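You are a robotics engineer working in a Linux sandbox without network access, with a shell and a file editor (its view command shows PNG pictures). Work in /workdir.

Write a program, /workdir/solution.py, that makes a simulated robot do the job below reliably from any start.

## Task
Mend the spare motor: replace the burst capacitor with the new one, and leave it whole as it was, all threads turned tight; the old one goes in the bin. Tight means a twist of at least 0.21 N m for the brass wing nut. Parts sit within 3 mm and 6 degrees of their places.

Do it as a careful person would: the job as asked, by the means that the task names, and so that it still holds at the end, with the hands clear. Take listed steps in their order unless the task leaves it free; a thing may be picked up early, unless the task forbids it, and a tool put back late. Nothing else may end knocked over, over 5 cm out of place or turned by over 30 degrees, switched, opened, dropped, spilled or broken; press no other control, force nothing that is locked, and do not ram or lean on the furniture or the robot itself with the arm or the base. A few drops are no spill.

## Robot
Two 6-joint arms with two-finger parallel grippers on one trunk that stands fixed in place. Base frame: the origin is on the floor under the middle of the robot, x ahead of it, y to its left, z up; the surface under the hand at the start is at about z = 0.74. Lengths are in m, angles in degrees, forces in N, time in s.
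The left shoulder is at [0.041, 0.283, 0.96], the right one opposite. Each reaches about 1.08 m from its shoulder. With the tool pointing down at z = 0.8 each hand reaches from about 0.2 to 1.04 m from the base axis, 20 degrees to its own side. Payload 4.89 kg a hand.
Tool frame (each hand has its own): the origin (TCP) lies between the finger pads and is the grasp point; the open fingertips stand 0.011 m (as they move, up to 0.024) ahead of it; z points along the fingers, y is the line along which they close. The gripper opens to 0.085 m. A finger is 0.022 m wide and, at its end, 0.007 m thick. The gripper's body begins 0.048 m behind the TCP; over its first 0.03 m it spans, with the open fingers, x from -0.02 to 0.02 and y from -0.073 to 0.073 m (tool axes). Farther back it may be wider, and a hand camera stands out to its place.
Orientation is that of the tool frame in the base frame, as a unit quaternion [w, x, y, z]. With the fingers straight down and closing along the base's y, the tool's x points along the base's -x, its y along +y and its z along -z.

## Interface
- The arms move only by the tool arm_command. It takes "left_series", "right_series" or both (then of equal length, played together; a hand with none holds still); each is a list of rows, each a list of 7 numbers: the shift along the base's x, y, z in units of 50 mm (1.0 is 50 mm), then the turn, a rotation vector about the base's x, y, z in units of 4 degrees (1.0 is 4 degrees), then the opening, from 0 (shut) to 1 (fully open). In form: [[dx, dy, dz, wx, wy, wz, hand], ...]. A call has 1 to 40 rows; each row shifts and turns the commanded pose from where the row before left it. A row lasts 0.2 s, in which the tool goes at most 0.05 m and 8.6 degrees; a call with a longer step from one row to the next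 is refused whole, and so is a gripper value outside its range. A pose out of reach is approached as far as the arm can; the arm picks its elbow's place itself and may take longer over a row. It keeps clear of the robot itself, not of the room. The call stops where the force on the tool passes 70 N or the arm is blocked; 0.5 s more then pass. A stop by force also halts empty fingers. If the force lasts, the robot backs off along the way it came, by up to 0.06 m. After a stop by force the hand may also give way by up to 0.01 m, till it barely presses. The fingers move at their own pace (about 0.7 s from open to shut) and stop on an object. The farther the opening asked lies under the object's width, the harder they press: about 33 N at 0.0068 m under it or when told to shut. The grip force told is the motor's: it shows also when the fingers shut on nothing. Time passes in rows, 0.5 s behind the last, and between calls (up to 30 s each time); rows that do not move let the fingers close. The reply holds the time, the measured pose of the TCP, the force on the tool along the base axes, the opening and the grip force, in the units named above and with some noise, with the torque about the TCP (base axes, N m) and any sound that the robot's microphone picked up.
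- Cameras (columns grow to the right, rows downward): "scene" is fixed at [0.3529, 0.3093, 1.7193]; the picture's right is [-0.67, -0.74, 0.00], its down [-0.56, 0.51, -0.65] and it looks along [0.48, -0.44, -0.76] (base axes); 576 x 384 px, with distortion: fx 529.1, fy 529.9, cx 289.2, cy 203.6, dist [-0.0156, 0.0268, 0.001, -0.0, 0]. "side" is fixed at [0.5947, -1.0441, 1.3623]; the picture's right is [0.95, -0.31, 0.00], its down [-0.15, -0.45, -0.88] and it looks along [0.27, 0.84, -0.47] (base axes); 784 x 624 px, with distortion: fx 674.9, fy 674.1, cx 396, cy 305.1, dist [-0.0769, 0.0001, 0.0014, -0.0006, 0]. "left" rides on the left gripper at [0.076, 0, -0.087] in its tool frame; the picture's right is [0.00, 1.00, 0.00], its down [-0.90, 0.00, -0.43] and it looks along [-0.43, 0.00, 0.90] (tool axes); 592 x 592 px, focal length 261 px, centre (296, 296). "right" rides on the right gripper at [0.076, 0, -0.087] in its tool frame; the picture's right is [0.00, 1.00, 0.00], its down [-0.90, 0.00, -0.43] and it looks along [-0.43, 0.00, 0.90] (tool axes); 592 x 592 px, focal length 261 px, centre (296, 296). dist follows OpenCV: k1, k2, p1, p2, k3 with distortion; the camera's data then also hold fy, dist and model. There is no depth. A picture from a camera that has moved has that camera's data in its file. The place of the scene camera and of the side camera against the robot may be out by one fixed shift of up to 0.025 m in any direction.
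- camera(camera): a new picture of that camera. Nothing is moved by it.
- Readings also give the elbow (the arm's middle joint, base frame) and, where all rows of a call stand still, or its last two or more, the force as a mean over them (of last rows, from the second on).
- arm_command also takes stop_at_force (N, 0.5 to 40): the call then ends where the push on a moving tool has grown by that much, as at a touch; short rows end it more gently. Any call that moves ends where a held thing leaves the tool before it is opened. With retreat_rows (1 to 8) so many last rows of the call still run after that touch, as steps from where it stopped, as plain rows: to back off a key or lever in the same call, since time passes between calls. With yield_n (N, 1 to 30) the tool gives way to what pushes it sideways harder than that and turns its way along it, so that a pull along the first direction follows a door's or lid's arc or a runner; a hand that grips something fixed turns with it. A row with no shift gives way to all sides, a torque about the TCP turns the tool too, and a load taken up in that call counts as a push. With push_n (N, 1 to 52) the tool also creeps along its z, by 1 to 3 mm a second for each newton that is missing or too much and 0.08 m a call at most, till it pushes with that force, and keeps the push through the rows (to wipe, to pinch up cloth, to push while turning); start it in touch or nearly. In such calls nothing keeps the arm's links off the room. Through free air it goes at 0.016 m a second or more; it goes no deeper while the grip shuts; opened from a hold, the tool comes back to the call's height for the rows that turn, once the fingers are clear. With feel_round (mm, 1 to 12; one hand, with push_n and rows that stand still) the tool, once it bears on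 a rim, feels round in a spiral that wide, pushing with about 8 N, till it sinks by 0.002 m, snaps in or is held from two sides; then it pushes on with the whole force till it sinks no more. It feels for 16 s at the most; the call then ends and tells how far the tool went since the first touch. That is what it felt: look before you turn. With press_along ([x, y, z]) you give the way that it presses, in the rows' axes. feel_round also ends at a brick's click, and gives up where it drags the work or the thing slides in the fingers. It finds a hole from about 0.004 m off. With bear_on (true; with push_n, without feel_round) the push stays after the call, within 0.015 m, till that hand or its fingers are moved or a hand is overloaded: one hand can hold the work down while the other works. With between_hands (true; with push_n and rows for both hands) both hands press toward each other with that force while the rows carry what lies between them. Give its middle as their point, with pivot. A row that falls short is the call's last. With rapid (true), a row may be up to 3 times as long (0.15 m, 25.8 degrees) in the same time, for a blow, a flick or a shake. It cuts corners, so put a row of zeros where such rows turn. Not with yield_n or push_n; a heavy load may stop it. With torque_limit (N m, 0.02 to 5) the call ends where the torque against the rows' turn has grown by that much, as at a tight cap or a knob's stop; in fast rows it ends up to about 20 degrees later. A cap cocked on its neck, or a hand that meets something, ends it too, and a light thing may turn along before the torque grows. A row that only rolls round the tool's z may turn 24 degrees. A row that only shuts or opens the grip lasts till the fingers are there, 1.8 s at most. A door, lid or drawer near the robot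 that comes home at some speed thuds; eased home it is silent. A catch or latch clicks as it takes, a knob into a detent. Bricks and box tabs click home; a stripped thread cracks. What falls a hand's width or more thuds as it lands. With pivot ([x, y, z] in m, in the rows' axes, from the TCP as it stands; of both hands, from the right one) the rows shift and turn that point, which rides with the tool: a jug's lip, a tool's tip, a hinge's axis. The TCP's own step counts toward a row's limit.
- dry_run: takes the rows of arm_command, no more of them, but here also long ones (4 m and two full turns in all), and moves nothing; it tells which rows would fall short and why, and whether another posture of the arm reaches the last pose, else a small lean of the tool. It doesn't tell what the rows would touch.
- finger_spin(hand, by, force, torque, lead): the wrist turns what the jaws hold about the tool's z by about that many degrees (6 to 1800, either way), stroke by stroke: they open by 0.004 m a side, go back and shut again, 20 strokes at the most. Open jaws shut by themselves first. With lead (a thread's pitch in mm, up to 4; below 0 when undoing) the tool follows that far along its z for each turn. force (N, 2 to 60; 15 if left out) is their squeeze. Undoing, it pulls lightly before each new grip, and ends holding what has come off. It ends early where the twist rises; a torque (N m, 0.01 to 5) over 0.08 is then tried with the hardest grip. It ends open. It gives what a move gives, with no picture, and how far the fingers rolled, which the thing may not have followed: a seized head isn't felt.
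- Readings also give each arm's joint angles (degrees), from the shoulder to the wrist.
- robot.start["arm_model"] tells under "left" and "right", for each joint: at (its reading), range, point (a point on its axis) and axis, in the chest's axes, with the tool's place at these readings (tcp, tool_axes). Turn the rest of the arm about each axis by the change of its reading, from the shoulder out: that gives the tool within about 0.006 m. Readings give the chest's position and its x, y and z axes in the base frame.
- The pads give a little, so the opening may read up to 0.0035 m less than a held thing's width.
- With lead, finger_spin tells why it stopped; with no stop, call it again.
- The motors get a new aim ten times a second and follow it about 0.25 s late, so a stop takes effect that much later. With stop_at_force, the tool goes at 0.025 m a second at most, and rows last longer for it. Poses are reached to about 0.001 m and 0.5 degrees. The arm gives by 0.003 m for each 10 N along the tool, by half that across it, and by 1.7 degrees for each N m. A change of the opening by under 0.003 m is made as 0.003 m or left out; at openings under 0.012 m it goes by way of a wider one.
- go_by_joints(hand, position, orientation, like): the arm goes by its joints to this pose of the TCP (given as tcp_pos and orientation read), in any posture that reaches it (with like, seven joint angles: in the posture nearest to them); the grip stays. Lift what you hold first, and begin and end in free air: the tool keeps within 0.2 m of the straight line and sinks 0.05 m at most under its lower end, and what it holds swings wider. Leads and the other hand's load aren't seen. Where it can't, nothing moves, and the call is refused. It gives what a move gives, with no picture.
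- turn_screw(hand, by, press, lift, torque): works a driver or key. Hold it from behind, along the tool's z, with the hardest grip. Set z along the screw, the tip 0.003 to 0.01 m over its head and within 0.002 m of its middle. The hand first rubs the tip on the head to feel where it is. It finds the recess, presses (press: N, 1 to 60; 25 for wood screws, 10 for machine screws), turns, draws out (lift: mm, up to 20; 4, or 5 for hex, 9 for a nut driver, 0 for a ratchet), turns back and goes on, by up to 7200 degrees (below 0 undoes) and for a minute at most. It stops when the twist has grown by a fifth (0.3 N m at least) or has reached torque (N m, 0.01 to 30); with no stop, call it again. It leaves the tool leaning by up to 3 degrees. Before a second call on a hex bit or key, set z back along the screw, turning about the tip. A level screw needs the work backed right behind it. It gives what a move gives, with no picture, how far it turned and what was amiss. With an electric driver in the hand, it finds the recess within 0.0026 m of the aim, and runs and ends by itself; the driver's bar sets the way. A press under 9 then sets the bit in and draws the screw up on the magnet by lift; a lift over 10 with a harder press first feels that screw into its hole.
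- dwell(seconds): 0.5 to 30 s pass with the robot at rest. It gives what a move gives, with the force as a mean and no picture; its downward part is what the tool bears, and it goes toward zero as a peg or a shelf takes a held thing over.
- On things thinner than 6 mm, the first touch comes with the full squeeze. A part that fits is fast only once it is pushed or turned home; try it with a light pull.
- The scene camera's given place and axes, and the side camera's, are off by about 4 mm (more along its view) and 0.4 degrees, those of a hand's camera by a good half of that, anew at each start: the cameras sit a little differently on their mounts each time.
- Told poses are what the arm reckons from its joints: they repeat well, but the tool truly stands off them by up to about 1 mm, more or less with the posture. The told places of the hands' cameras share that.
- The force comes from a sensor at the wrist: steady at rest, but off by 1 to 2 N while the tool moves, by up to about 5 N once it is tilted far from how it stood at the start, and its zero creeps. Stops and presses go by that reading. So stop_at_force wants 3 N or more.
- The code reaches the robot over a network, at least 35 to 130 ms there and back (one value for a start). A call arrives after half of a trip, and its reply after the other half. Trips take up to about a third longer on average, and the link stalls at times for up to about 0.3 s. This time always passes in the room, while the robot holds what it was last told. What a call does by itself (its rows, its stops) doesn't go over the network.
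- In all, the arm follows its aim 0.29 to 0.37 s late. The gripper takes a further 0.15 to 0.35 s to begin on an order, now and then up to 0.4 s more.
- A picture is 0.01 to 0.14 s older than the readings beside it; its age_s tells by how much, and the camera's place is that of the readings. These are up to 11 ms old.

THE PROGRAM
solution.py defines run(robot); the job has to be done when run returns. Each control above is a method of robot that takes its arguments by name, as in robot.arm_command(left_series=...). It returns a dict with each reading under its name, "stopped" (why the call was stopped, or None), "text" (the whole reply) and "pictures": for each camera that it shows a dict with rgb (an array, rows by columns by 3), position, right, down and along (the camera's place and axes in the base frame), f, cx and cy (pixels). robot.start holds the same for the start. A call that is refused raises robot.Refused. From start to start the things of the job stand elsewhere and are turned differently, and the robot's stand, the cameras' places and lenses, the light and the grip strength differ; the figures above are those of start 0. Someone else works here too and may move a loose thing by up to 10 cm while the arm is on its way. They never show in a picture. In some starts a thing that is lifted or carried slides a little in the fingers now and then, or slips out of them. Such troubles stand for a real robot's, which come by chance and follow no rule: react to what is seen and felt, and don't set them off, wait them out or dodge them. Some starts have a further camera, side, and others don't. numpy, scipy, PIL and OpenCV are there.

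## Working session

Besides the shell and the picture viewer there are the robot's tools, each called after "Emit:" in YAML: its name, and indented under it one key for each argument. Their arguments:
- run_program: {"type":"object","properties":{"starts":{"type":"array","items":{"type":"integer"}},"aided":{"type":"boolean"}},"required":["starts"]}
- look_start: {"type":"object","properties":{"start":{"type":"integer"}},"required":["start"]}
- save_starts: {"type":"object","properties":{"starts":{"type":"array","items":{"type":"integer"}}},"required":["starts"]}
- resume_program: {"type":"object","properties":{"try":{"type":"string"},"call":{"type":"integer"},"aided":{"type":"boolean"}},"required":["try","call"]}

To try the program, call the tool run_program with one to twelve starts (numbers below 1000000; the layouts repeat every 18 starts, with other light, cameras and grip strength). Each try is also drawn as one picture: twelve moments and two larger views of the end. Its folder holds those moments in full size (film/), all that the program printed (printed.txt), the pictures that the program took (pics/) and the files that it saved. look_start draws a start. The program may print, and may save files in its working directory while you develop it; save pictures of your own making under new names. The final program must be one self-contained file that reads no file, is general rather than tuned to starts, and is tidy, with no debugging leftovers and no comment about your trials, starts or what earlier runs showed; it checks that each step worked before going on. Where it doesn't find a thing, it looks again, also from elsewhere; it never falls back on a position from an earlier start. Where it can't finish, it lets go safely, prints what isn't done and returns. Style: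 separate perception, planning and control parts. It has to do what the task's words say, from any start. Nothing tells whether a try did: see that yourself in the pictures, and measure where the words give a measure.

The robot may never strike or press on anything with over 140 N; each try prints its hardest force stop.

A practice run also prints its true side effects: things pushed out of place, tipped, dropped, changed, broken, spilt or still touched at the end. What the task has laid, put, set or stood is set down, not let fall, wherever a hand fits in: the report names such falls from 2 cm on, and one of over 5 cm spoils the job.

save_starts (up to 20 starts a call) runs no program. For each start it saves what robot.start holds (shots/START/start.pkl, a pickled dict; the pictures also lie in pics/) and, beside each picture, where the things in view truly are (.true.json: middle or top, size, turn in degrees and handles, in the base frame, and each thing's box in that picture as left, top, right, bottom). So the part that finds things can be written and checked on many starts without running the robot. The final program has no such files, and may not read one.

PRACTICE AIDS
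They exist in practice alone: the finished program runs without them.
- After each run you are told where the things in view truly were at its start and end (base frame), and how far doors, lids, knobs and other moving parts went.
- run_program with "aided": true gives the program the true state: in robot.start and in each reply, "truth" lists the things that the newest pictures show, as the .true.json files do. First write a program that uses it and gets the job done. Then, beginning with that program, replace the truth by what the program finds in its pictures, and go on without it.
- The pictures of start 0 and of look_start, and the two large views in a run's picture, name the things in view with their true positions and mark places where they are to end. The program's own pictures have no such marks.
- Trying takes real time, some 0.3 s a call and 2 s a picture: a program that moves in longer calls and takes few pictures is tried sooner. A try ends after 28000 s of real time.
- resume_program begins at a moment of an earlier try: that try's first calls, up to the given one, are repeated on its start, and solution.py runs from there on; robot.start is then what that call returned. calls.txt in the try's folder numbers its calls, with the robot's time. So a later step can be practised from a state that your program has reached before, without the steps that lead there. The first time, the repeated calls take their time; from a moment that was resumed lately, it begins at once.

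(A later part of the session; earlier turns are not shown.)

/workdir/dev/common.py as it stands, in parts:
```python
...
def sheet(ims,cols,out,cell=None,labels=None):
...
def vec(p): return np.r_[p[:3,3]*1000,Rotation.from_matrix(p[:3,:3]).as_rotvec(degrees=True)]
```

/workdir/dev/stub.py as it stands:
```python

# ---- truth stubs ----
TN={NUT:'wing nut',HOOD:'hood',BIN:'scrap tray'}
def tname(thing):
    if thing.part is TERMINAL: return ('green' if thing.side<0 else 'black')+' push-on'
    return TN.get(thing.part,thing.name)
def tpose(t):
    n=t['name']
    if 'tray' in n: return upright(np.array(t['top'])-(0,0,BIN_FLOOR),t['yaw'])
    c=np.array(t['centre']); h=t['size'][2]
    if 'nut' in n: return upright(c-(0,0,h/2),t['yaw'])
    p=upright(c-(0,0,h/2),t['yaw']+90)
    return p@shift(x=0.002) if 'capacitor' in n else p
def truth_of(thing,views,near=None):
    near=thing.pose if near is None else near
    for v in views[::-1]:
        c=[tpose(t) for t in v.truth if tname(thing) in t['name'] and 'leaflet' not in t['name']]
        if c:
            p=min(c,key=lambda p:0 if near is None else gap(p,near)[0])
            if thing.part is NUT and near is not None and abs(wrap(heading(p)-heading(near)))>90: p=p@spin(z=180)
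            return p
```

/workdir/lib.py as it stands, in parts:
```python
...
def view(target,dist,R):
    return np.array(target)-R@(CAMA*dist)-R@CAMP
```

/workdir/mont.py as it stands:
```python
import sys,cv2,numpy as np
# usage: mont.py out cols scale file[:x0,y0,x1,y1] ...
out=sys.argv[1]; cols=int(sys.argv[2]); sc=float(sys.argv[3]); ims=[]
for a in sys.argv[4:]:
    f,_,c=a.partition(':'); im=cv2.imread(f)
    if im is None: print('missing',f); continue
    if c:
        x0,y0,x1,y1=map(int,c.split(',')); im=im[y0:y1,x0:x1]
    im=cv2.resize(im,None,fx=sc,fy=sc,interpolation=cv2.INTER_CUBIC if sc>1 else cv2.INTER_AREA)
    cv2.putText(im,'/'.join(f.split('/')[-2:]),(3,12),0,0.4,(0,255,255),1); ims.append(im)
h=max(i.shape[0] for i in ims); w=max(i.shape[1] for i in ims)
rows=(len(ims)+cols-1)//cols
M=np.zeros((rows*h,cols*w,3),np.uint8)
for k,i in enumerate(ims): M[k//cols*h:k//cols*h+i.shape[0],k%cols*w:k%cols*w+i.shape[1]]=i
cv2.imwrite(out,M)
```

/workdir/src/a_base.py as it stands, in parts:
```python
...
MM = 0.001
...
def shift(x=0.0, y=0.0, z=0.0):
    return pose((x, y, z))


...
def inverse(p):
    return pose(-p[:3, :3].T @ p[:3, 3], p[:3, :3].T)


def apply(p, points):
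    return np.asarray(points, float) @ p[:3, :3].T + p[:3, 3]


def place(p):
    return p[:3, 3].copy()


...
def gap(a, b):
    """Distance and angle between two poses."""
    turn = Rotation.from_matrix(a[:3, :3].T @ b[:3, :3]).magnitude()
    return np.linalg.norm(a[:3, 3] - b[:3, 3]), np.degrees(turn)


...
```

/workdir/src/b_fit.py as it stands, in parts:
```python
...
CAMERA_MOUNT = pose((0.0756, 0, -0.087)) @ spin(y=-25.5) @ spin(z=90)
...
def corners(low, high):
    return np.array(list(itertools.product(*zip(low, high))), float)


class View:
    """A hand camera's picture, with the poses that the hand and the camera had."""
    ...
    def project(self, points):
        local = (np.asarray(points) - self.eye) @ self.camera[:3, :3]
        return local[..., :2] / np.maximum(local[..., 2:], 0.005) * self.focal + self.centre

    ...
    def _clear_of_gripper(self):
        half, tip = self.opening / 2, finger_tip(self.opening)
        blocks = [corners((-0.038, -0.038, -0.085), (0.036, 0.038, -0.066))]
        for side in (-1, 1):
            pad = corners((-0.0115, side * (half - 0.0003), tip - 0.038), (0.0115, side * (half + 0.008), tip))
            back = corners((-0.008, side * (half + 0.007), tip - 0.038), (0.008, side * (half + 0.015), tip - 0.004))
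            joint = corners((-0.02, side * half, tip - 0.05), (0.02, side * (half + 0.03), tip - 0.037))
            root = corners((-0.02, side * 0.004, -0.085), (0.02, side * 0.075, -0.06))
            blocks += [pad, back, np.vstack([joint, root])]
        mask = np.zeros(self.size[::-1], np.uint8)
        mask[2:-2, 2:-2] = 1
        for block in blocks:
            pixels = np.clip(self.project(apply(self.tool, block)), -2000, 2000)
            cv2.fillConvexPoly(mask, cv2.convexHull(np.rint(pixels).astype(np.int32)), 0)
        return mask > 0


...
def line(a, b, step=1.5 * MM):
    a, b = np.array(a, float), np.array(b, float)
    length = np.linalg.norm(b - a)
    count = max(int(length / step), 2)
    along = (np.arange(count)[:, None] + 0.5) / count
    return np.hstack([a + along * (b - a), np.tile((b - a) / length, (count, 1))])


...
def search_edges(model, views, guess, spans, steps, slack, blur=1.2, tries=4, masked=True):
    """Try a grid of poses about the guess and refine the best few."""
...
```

View /workdir/v/a.png

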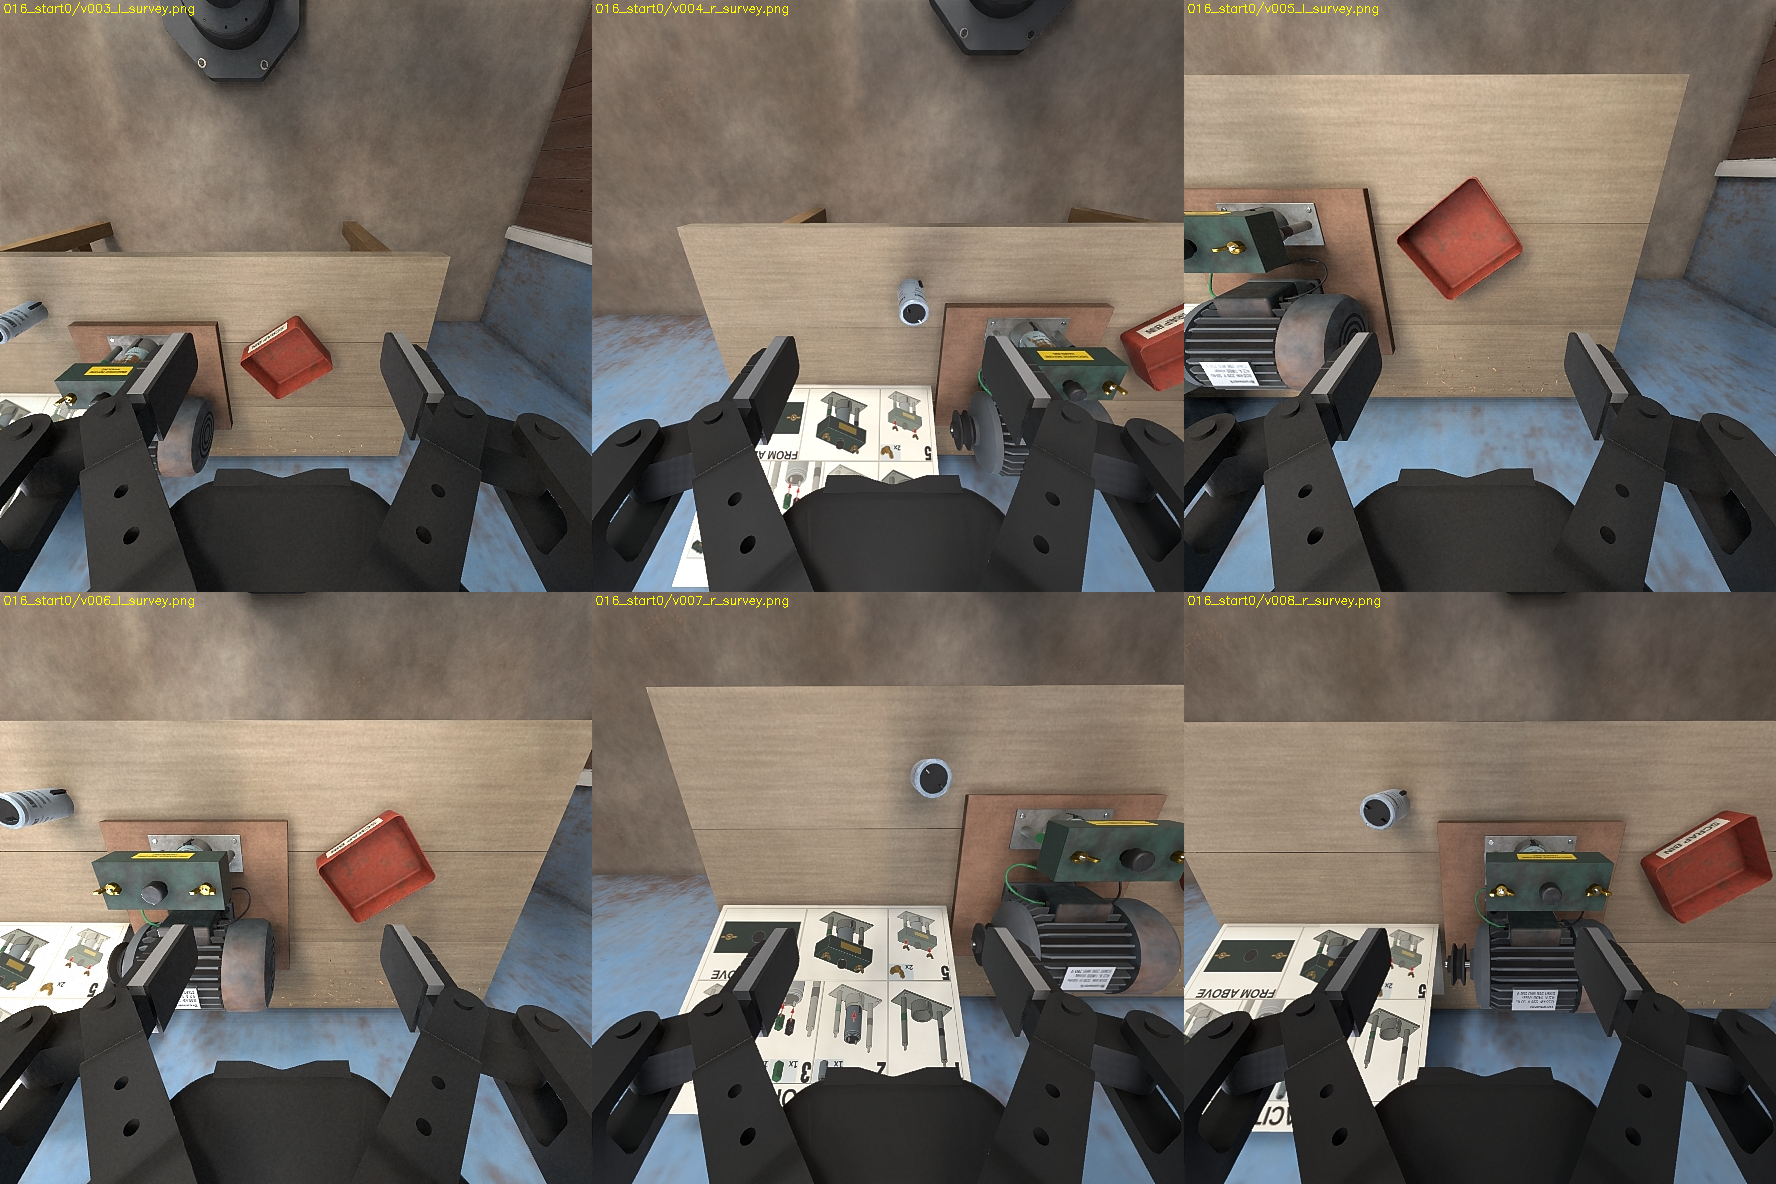

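View /workdir/v/b.png

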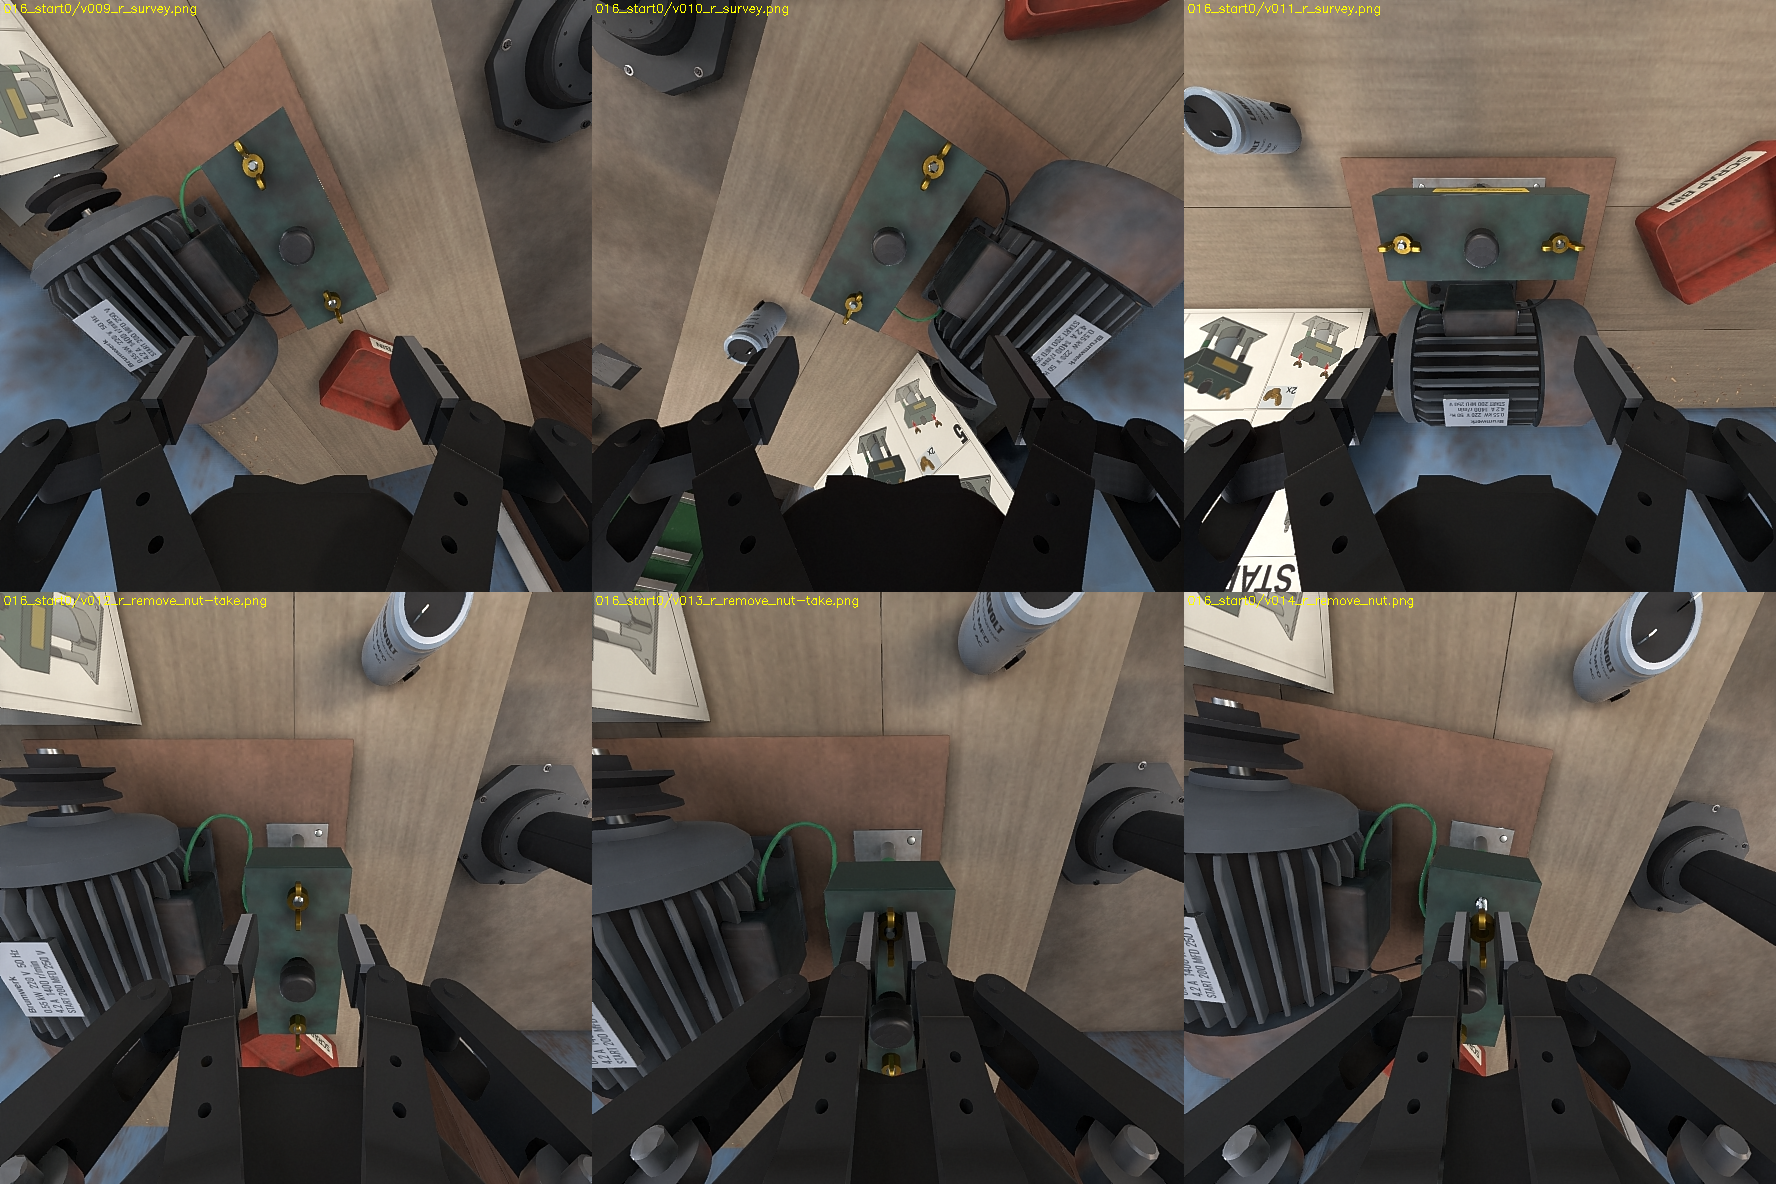

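```bash
cd /workdir && R=runs/016_start0; C=120,120,470,470; python mont.py v/a.png 5 1 $(for f in $R/v01[5-6]*.png $R/v02[2-9]*.png $R/v03[0-6]*.png $R/v039*.png $R/v04[0-1]*.png; do echo $f:$C; done) && python mont.py v/b.png 5 1 $(for f in $R/v04[2-9]*.png $R/v05*.png $R/v06[0-1]*.png; do echo $f:$C; done)
```

```text
(no output)
```

View /workdir/v/a.png

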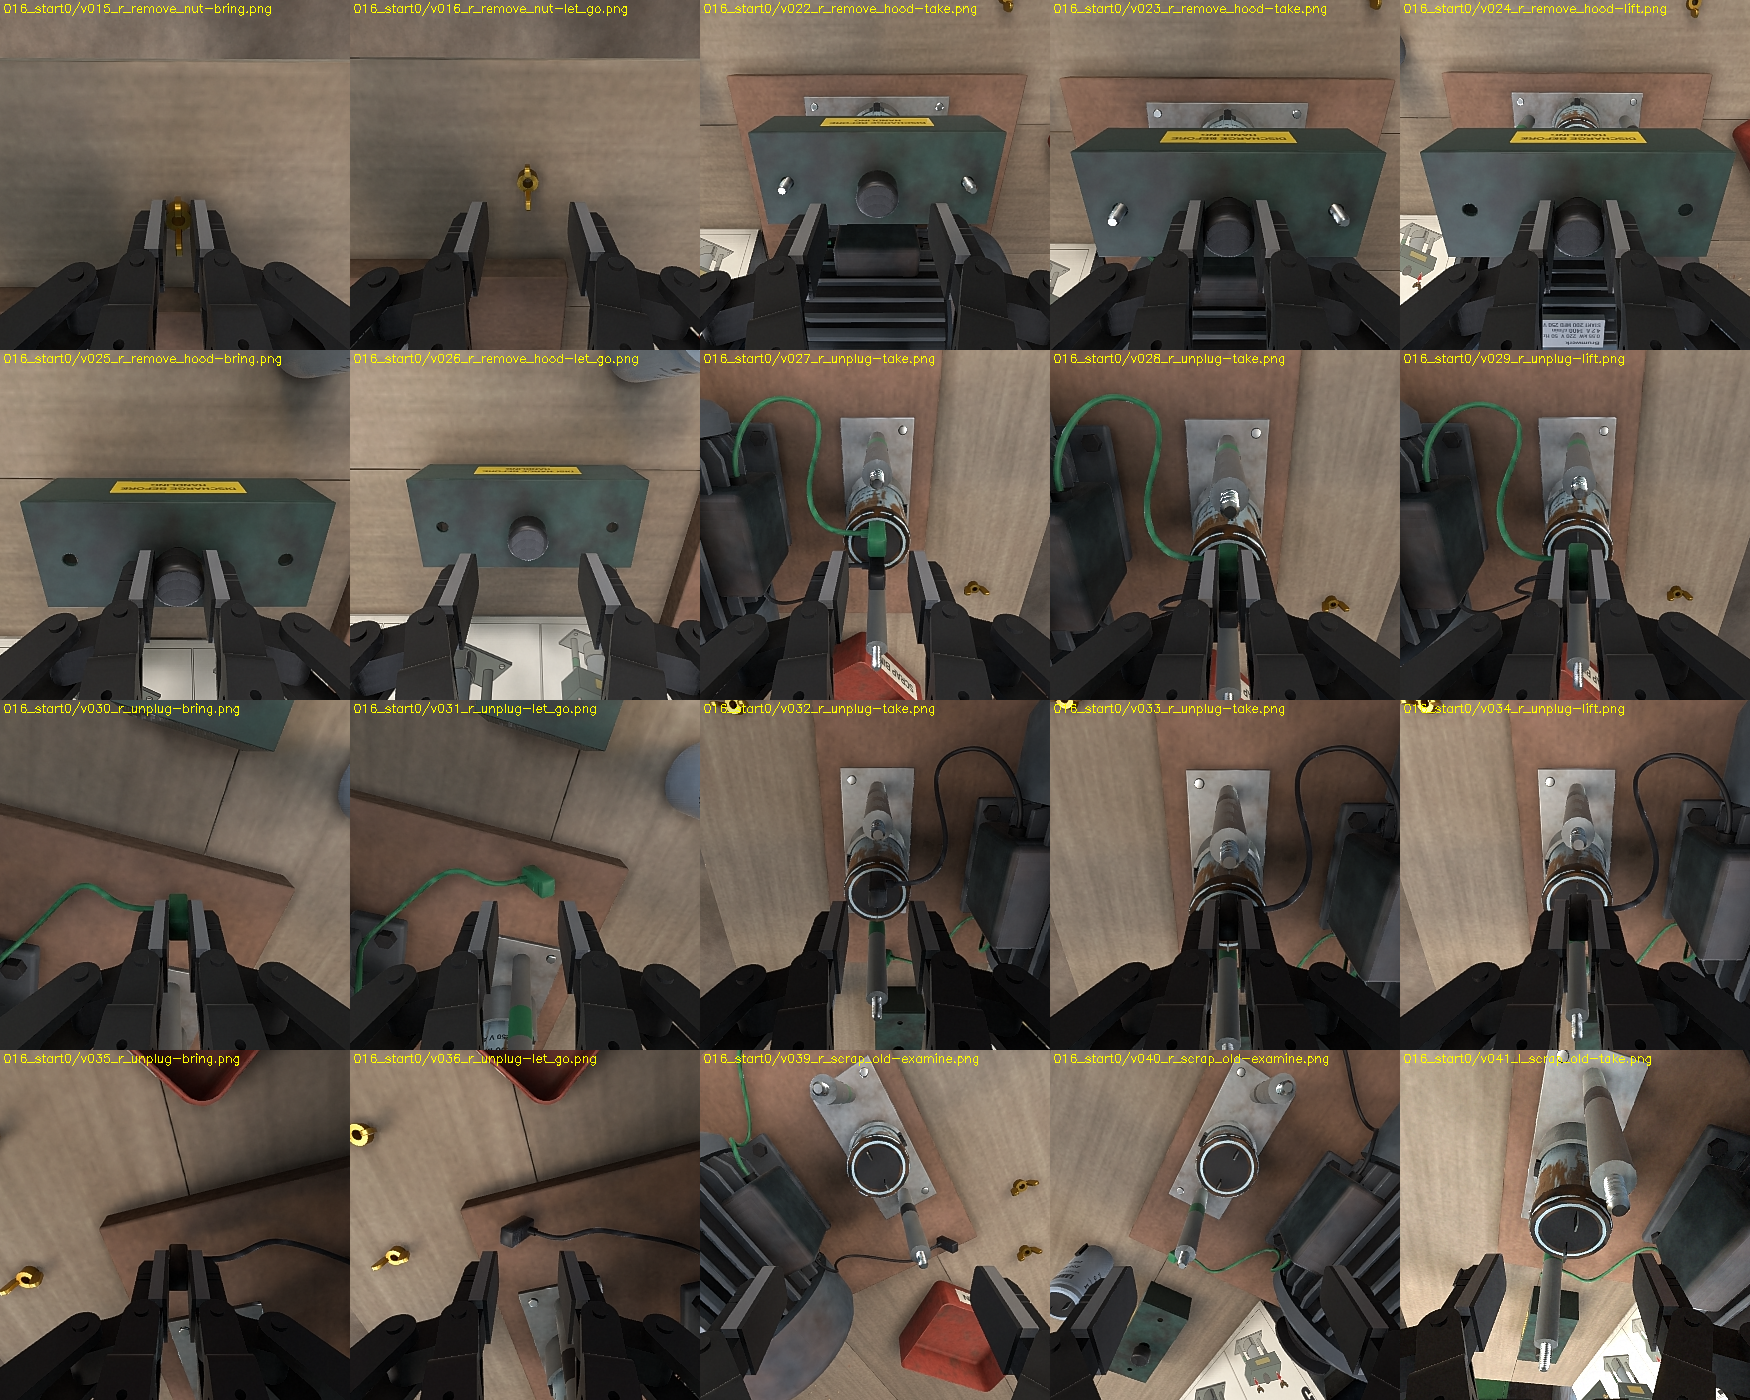

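View /workdir/v/b.png

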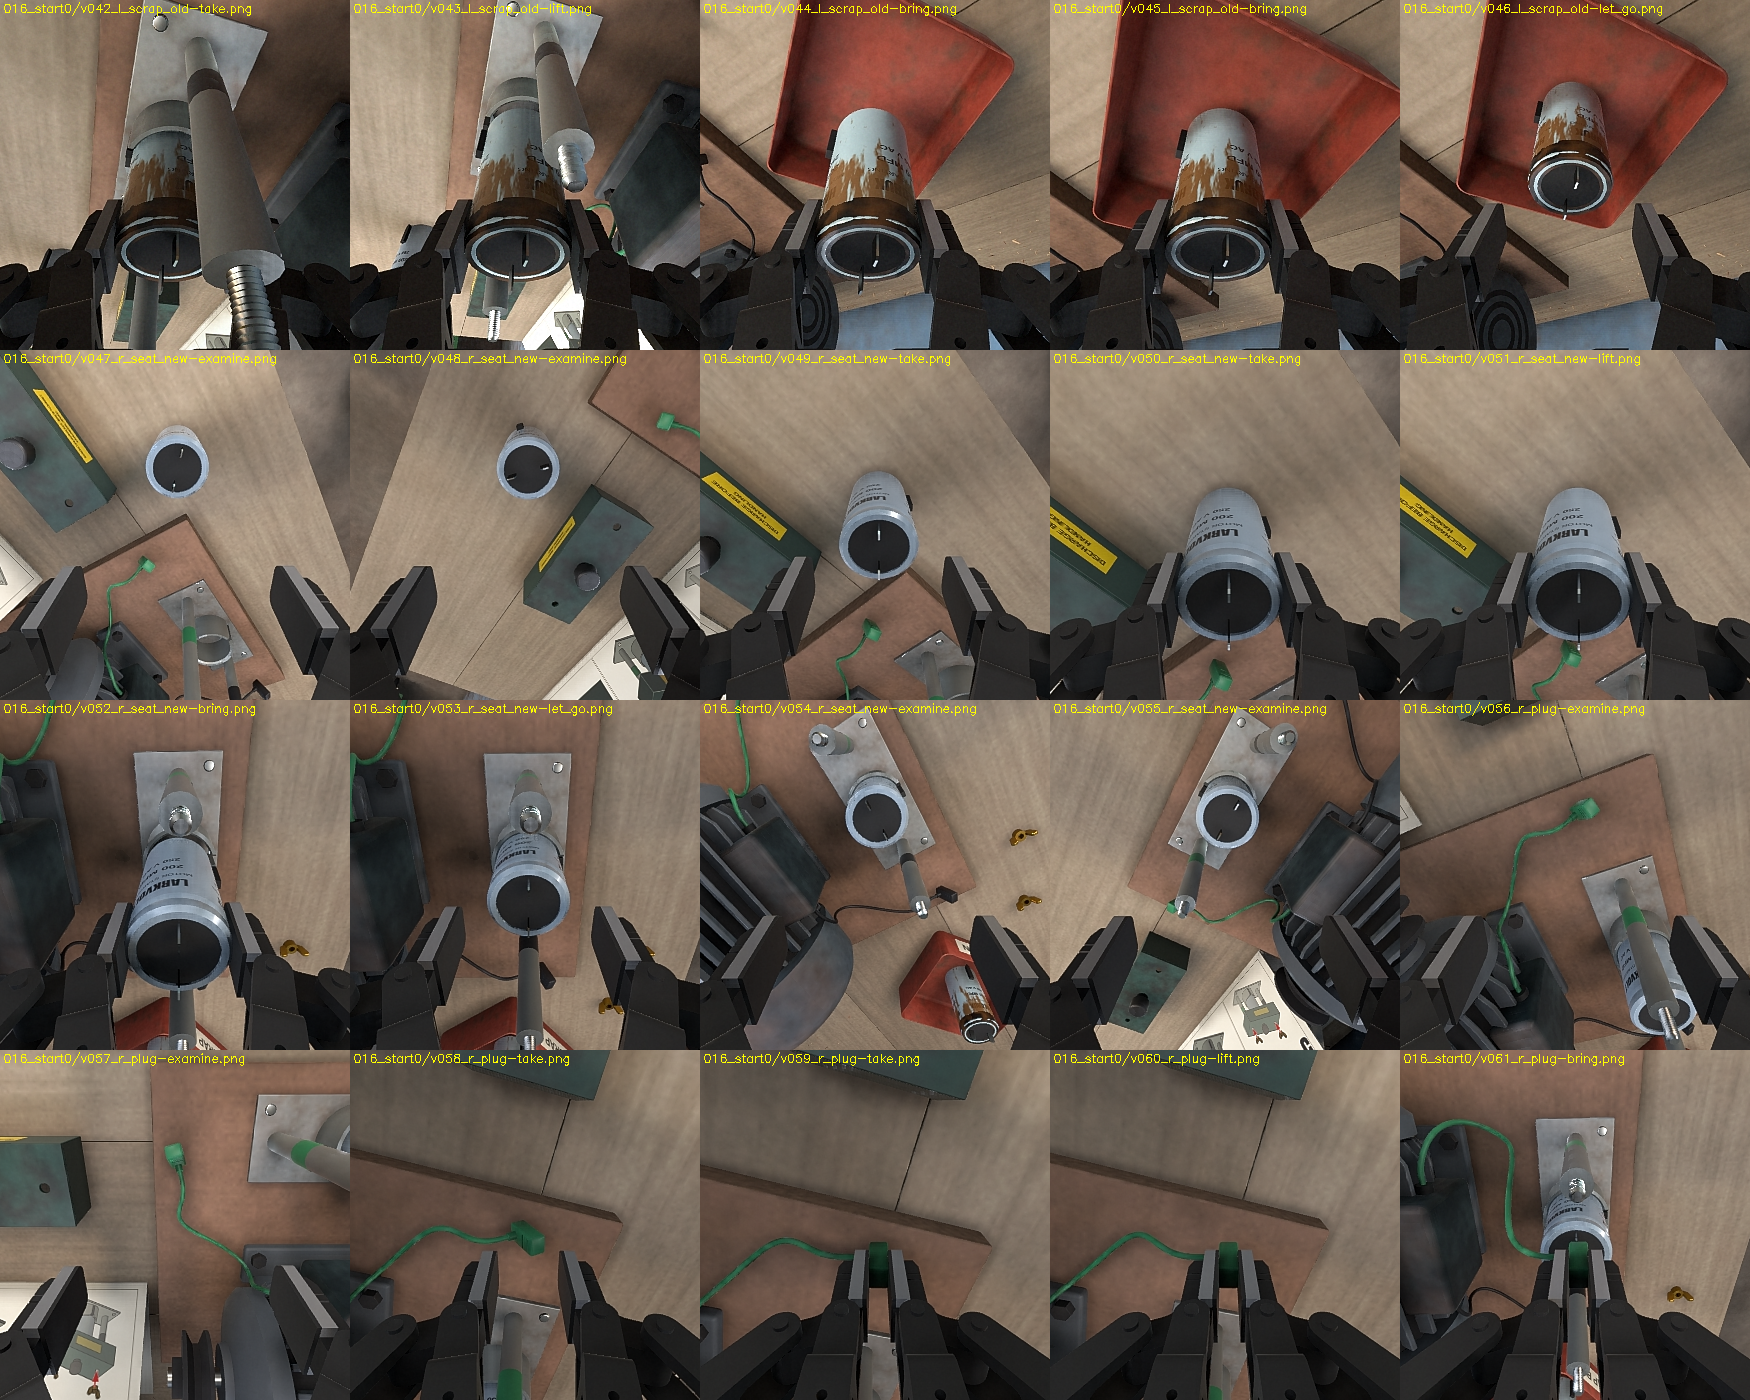

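```bash
cd /workdir && python mont.py v/a.png 5 0.62 $(for R in runs/015_start15 runs/016_start* runs/017_start*; do echo $(ls $R/v008*.png):0,0,592,480; done)
```

```text
(no output)
```

View /workdir/v/a.png

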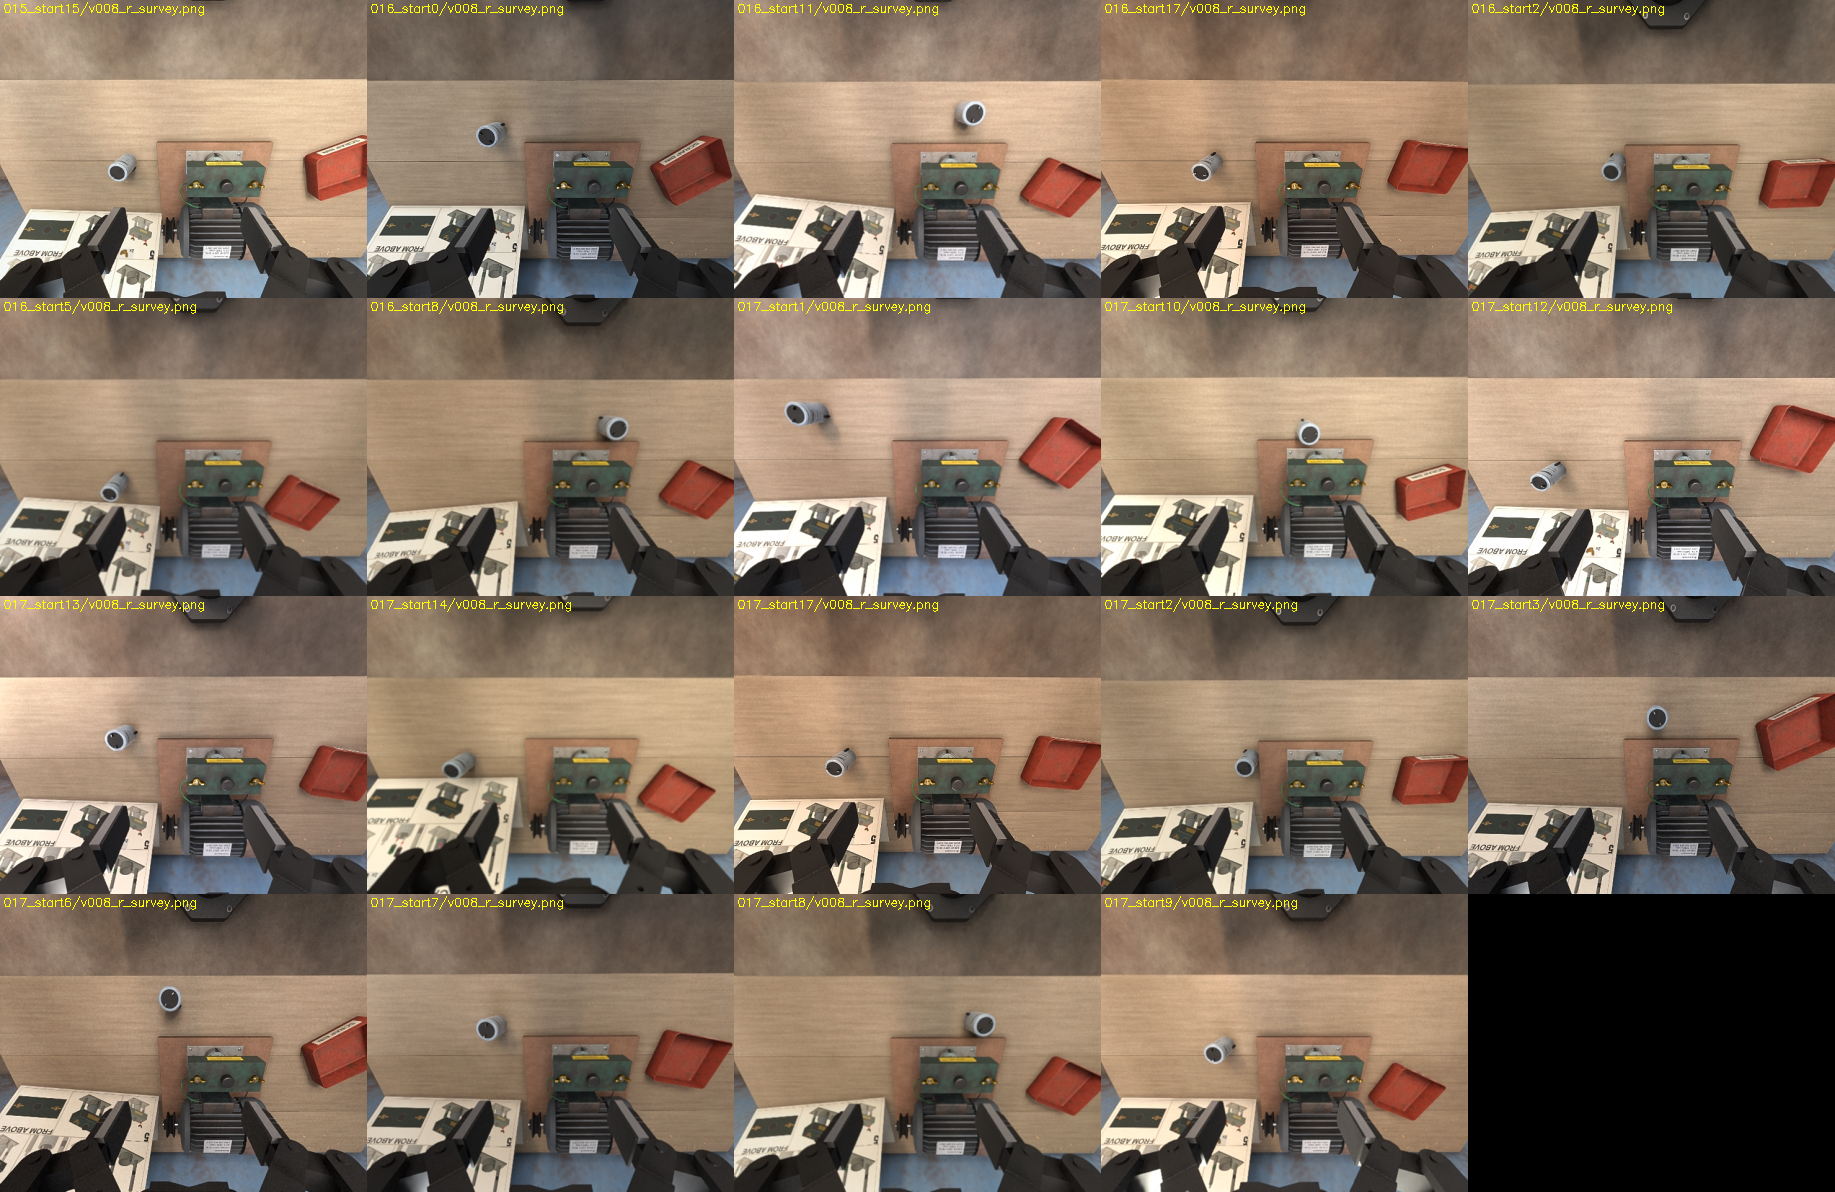

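```bash
cd /workdir && cat > src/c_models.py <<'E'

# ======================================================================================
# Perception: what the parts look like
# ======================================================================================

def pad_edges(eye):
    """The edges of the fully open pads, in the tool's axes but from the camera's nominal place."""
    lines = [((-10.4, 42.6, -20), (-10.4, 42.6, 7)), ((-7, 42.6, 10.8), (7, 42.6, 10.8)),
             ((11, 44.2, -25), (11, 44.2, 7)), ((11, 49.6, -25), (11, 49.6, 7)),
             ((11, 44, 8.1), (11, 49, 8.1)), ((11, 45, -26.15), (11, 49.5, -26.15))]
    return np.vstack([line(*(np.array(ends) * (MM, side * MM, MM) - place(CAMERA_MOUNT)), 0.8 * MM)
                      for ends in lines for side in (-1, 1)])


def find_mount(view):
    """How the camera really sits on the hand, from where the open fingers show; None if unclear."""
    centre = shift(*place(CAMERA_MOUNT))
    edges = pad_edges(None)
    found, share = search_edges(lambda eye: edges, [view], view.tool @ centre,
                                (6 * MM, 6 * MM, 8 * MM, 0, 0, 0), (0.7 * MM, 0.7 * MM, MM, 1, 1, 1),
                                (2 * MM, 2 * MM, 2 * MM, 0.25, 0.25, 0.25), masked=False)
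    return centre @ inverse(found) @ view.tool @ CAMERA_MOUNT if share > 0.55 else None
E
cat > dev/data.py <<'E'
exec(open('/workdir/dev/common.py').read())
exec(open('/workdir/dev/stub.py').read())
RUNS=sorted(r for r in glob.glob('/workdir/runs/01[5-7]_start*') if glob.glob(r+'/v001*.pkl'))
def raw(f,mount=CAMERA_MOUNT):
    d=pickle.load(open(f,'rb')); im=cv2.imread(f[:-3]+'png')[:,:,::-1]
    v=View(dict(rgb=im,f=d['f'],cx=296,cy=296),d['tool'],mount,d['opening'])
    v.truth=d['truth']; v.d=d; v.name=f.split('/')[-2]+'/'+f.split('/')[-1][:-4]; return v
_M={}
def mounts(run):
    c=run+'/mounts.pkl'
    if run not in _M:
        if not os.path.exists(c):
            m={}
            for f in sorted(glob.glob(run+'/v00[12]*.pkl')):
                v=raw(f); m[v.d['side']]=find_mount(v)
            pickle.dump(m,open(c,'wb'))
        _M[run]=pickle.load(open(c,'rb'))
    return _M[run]
def load(f):
    d=pickle.load(open(f,'rb')); return raw(f,mounts(os.path.dirname(f))[d['side']])
def files(run,pat,thing=None):
    fs=sorted(glob.glob(run+'/v'+pat+'.pkl'))
    return [f for f in fs if thing is None or thing in (pickle.load(open(f,'rb'))['thing'] or '')]
def true(v,name,near=None):
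    c=[t for t in v.truth if name in t['name'] and 'leaflet' not in t['name'] and 'lead' not in t['name']]
    if not c: return None
    t=min(c,key=lambda t:0 if near is None else gap(tpose(t),near)[0]); v.t=t
    return tpose(t)
E
cat > dev/t1.py <<'E'
exec(open('/workdir/dev/data.py').read())
t=time.time()
for r in RUNS:
    m=mounts(r); print(r[-12:],[vec(m[s]@inverse(CAMERA_MOUNT))[3:].round(2).tolist()+((place(m[s])-place(CAMERA_MOUNT))*1000).round(1).tolist() for s in m])
print(time.time()-t)
ims=[]
for f in files(RUNS[1],'008*')+files(RUNS[1],'012*')+files(RUNS[1],'013*')+files(RUNS[1],'027*')+files(RUNS[1],'049*')+files(RUNS[1],'050*'):
    v=load(f); im=(255*(v.rgb[:,:,::-1]/255.)**0.6).astype(np.uint8); im[~v.clear,2]=np.minimum(255,im[~v.clear,2].astype(int)+70); ims.append(im[250:])
sheet(ims,3,'a')
E
python dev/t1.py
```

```text
/015_start15 [[0.0, 0.09, -0.15, -0.2, -0.1, 0.6], [0.02, -0.04, 0.1, -1.0, -0.5, 0.4]]
s/016_start0 [[-0.03, -0.01, 0.07, -2.3, 3.3, 0.8], [-0.04, -0.02, 0.07, -1.1, -1.2, 1.6]]
/016_start11 [[0.01, 0.23, -0.15, 0.5, 1.2, -1.9], [-0.04, 0.08, -0.04, 0.7, -1.9, 1.7]]
/016_start17 [[-0.05, 0.06, -0.04, -0.2, 0.5, -0.3], [-0.04, -0.06, -0.12, -0.4, 2.7, -1.7]]
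s/016_start2 [[-0.12, -0.09, 0.09, -1.0, -0.7, 5.2], [-0.01, 0.09, 0.1, 4.0, -0.7, -2.0]]
s/016_start5 [[-0.08, 0.08, 0.11, -1.2, 1.5, 0.4], [-0.09, 0.14, -0.06, 0.3, 1.0, -0.4]]
s/016_start8 [[0.01, 0.06, -0.01, 2.0, 0.7, -1.9], [-0.12, 0.24, -0.02, 0.3, -1.5, 0.5]]
s/017_start1 [[-0.02, 0.02, 0.01, -2.7, 0.9, 4.2], [0.15, 0.07, -0.07, -0.6, -2.7, 1.6]]
/017_start10 [[-0.2, 0.15, 0.14, -0.7, -1.7, -1.6], [-0.31, 0.09, 0.11, -2.4, -1.9, 2.6]]
/017_start12 [[-0.02, -0.02, 0.04, -3.0, -1.1, 0.5], [-0.08, 0.02, 0.03, -2.0, -0.5, 6.1]]
/017_start13 [[0.07, 0.02, -0.06, -1.0, 1.2, -1.6], [0.11, -0.01, 0.08, -0.2, -1.7, 1.7]]
/017_start14 [[0.04, 0.03, 0.05, -0.8, 0.1, -1.1], [-0.01, 0.09, -0.17, 2.0, -1.9, -5.3]]
/017_start17 [[-0.05, 0.07, -0.03, -0.2, 0.5, -0.3], [-0.04, -0.06, -0.12, -0.4, 2.7, -1.7]]
s/017_start2 [[-0.12, -0.09, 0.09, -1.0, -0.7, 5.2], [-0.01, 0.09, 0.11, 4.0, -0.7, -2.0]]
s/017_start3 [[0.1, 0.11, -0.01, 2.2, -2.1, 1.8], [-0.28, -0.07, 0.11, 1.4, 0.2, 2.0]]
s/017_start6 [[-0.08, 0.1, 0.03, -0.1, 1.4, -2.0], [0.09, 0.08, -0.0, 0.3, -2.2, -2.0]]
s/017_start7 [[0.09, -0.14, 0.0, -0.2, -0.4, 0.5], [-0.24, 0.02, 0.17, -2.1, -0.2, 0.8]]
s/017_start8 [[0.01, 0.06, -0.01, 2.0, 0.7, -1.9], [-0.12, 0.24, -0.02, 0.3, -1.5, 0.5]]
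s/017_start9 [[-0.04, 0.22, 0.13, 0.9, 0.7, 1.1], [-0.26, 0.02, -0.07, -0.6, 1.7, -1.3]]
7.082400798797607
```

View /workdir/v/a.png

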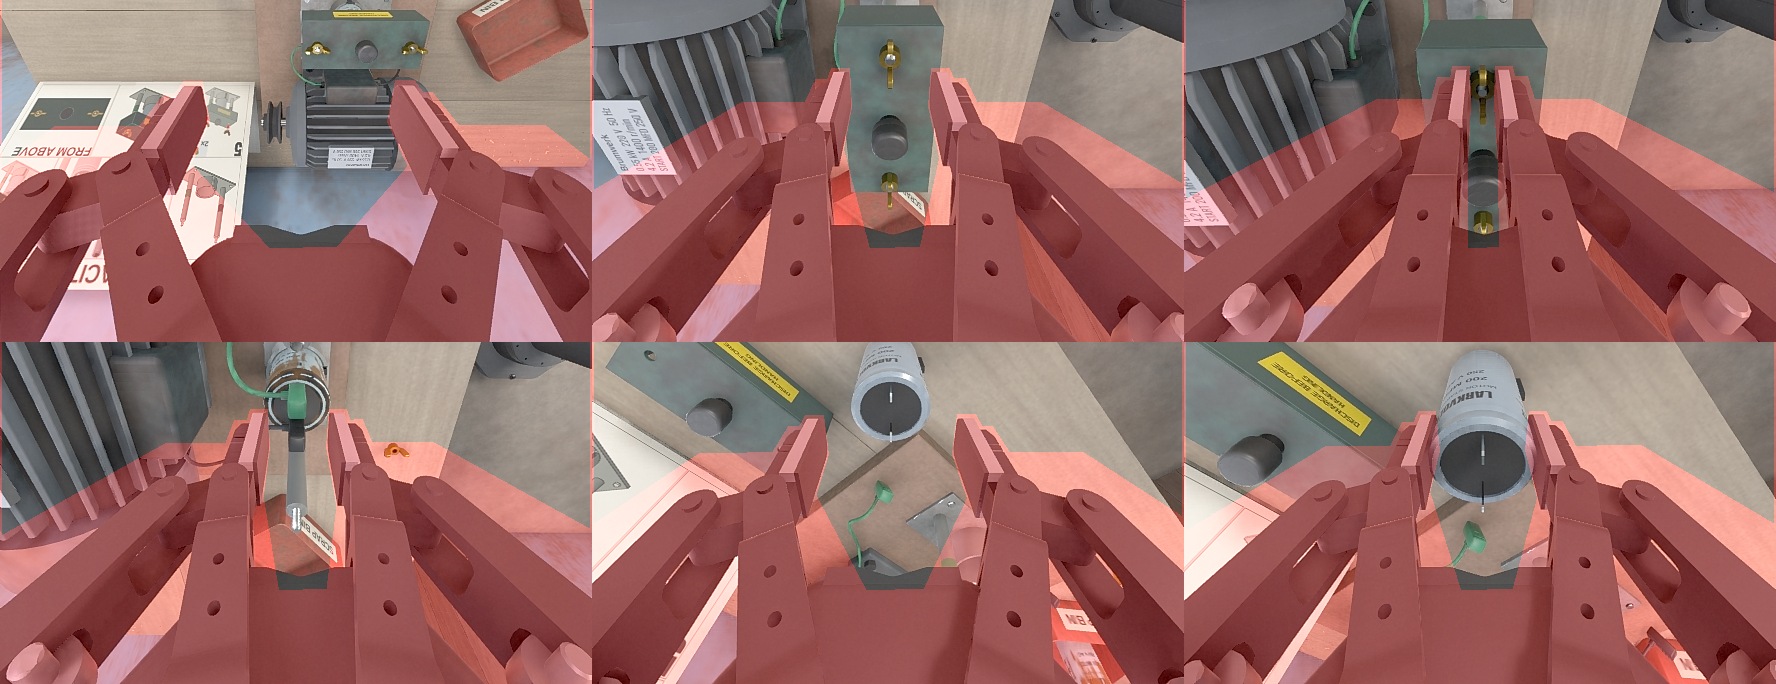

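```bash
cd /workdir && python - <<'E'
import re
s=open('src/b_fit.py').read()
s=s.replace("corners((-0.038, -0.038, -0.085), (0.036, 0.038, -0.066))]","corners((-0.02, -0.038, -0.085), (0.036, 0.038, -0.058))]")
s=s.replace("joint = corners((-0.02, side * half, tip - 0.05), (0.02, side * (half + 0.03), tip - 0.037))","joint = corners((-0.006, side * half, tip - 0.05), (0.02, side * (half + 0.03), tip - 0.036))")
s=s.replace("root = corners((-0.02, side * 0.004, -0.085), (0.02, side * 0.075, -0.06))","root = corners((-0.006, side * 0.02, -0.085), (0.02, side * 0.075, -0.062))")
open('src/b_fit.py','w').write(s)
E
cat > dev/t2.py <<'E'
exec(open('/workdir/dev/data.py').read())
def crop(v,p,r,S=6,g=0.7):
    c=v.project(p); c=np.rint(c).astype(int); im=cv2.copyMakeBorder(v.rgb[:,:,::-1],r,r,r,r,cv2.BORDER_CONSTANT)[c[1]:c[1]+2*r,c[0]:c[0]+2*r]
    return cv2.resize((255*(im/255.)**g).astype(np.uint8),None,fx=S,fy=S,interpolation=cv2.INTER_CUBIC)
if __name__=='__main__':
  R=RUNS[1]; ims=[]
  for pat,n,z in (('012*','nut',.009),('016*','nut',.009),('077*','nut',.009),('078*','nut',.009),('079*','nut',.009),('036*','nut',.009),('061*','nut',.009),('014*','nut',.009),('015*','nut',.009),('031*','green push',.013),('036*','black push',.013),('058*','green push',.013),('065*','black push',.013),('027*','green push',.013),('061*','green push',.013),('068*','black push',.013),('062*','green push',.013),('069*','black push',.013)):
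    v=load(files(R,pat)[0]); p=true(v,n,v.tool)
    if p is not None: ims.append(crop(v,apply(p,(0,0,z)),36,4))
  sheet(ims,6,'a')
E
python dev/t2.py
```

```text
(no output)
```

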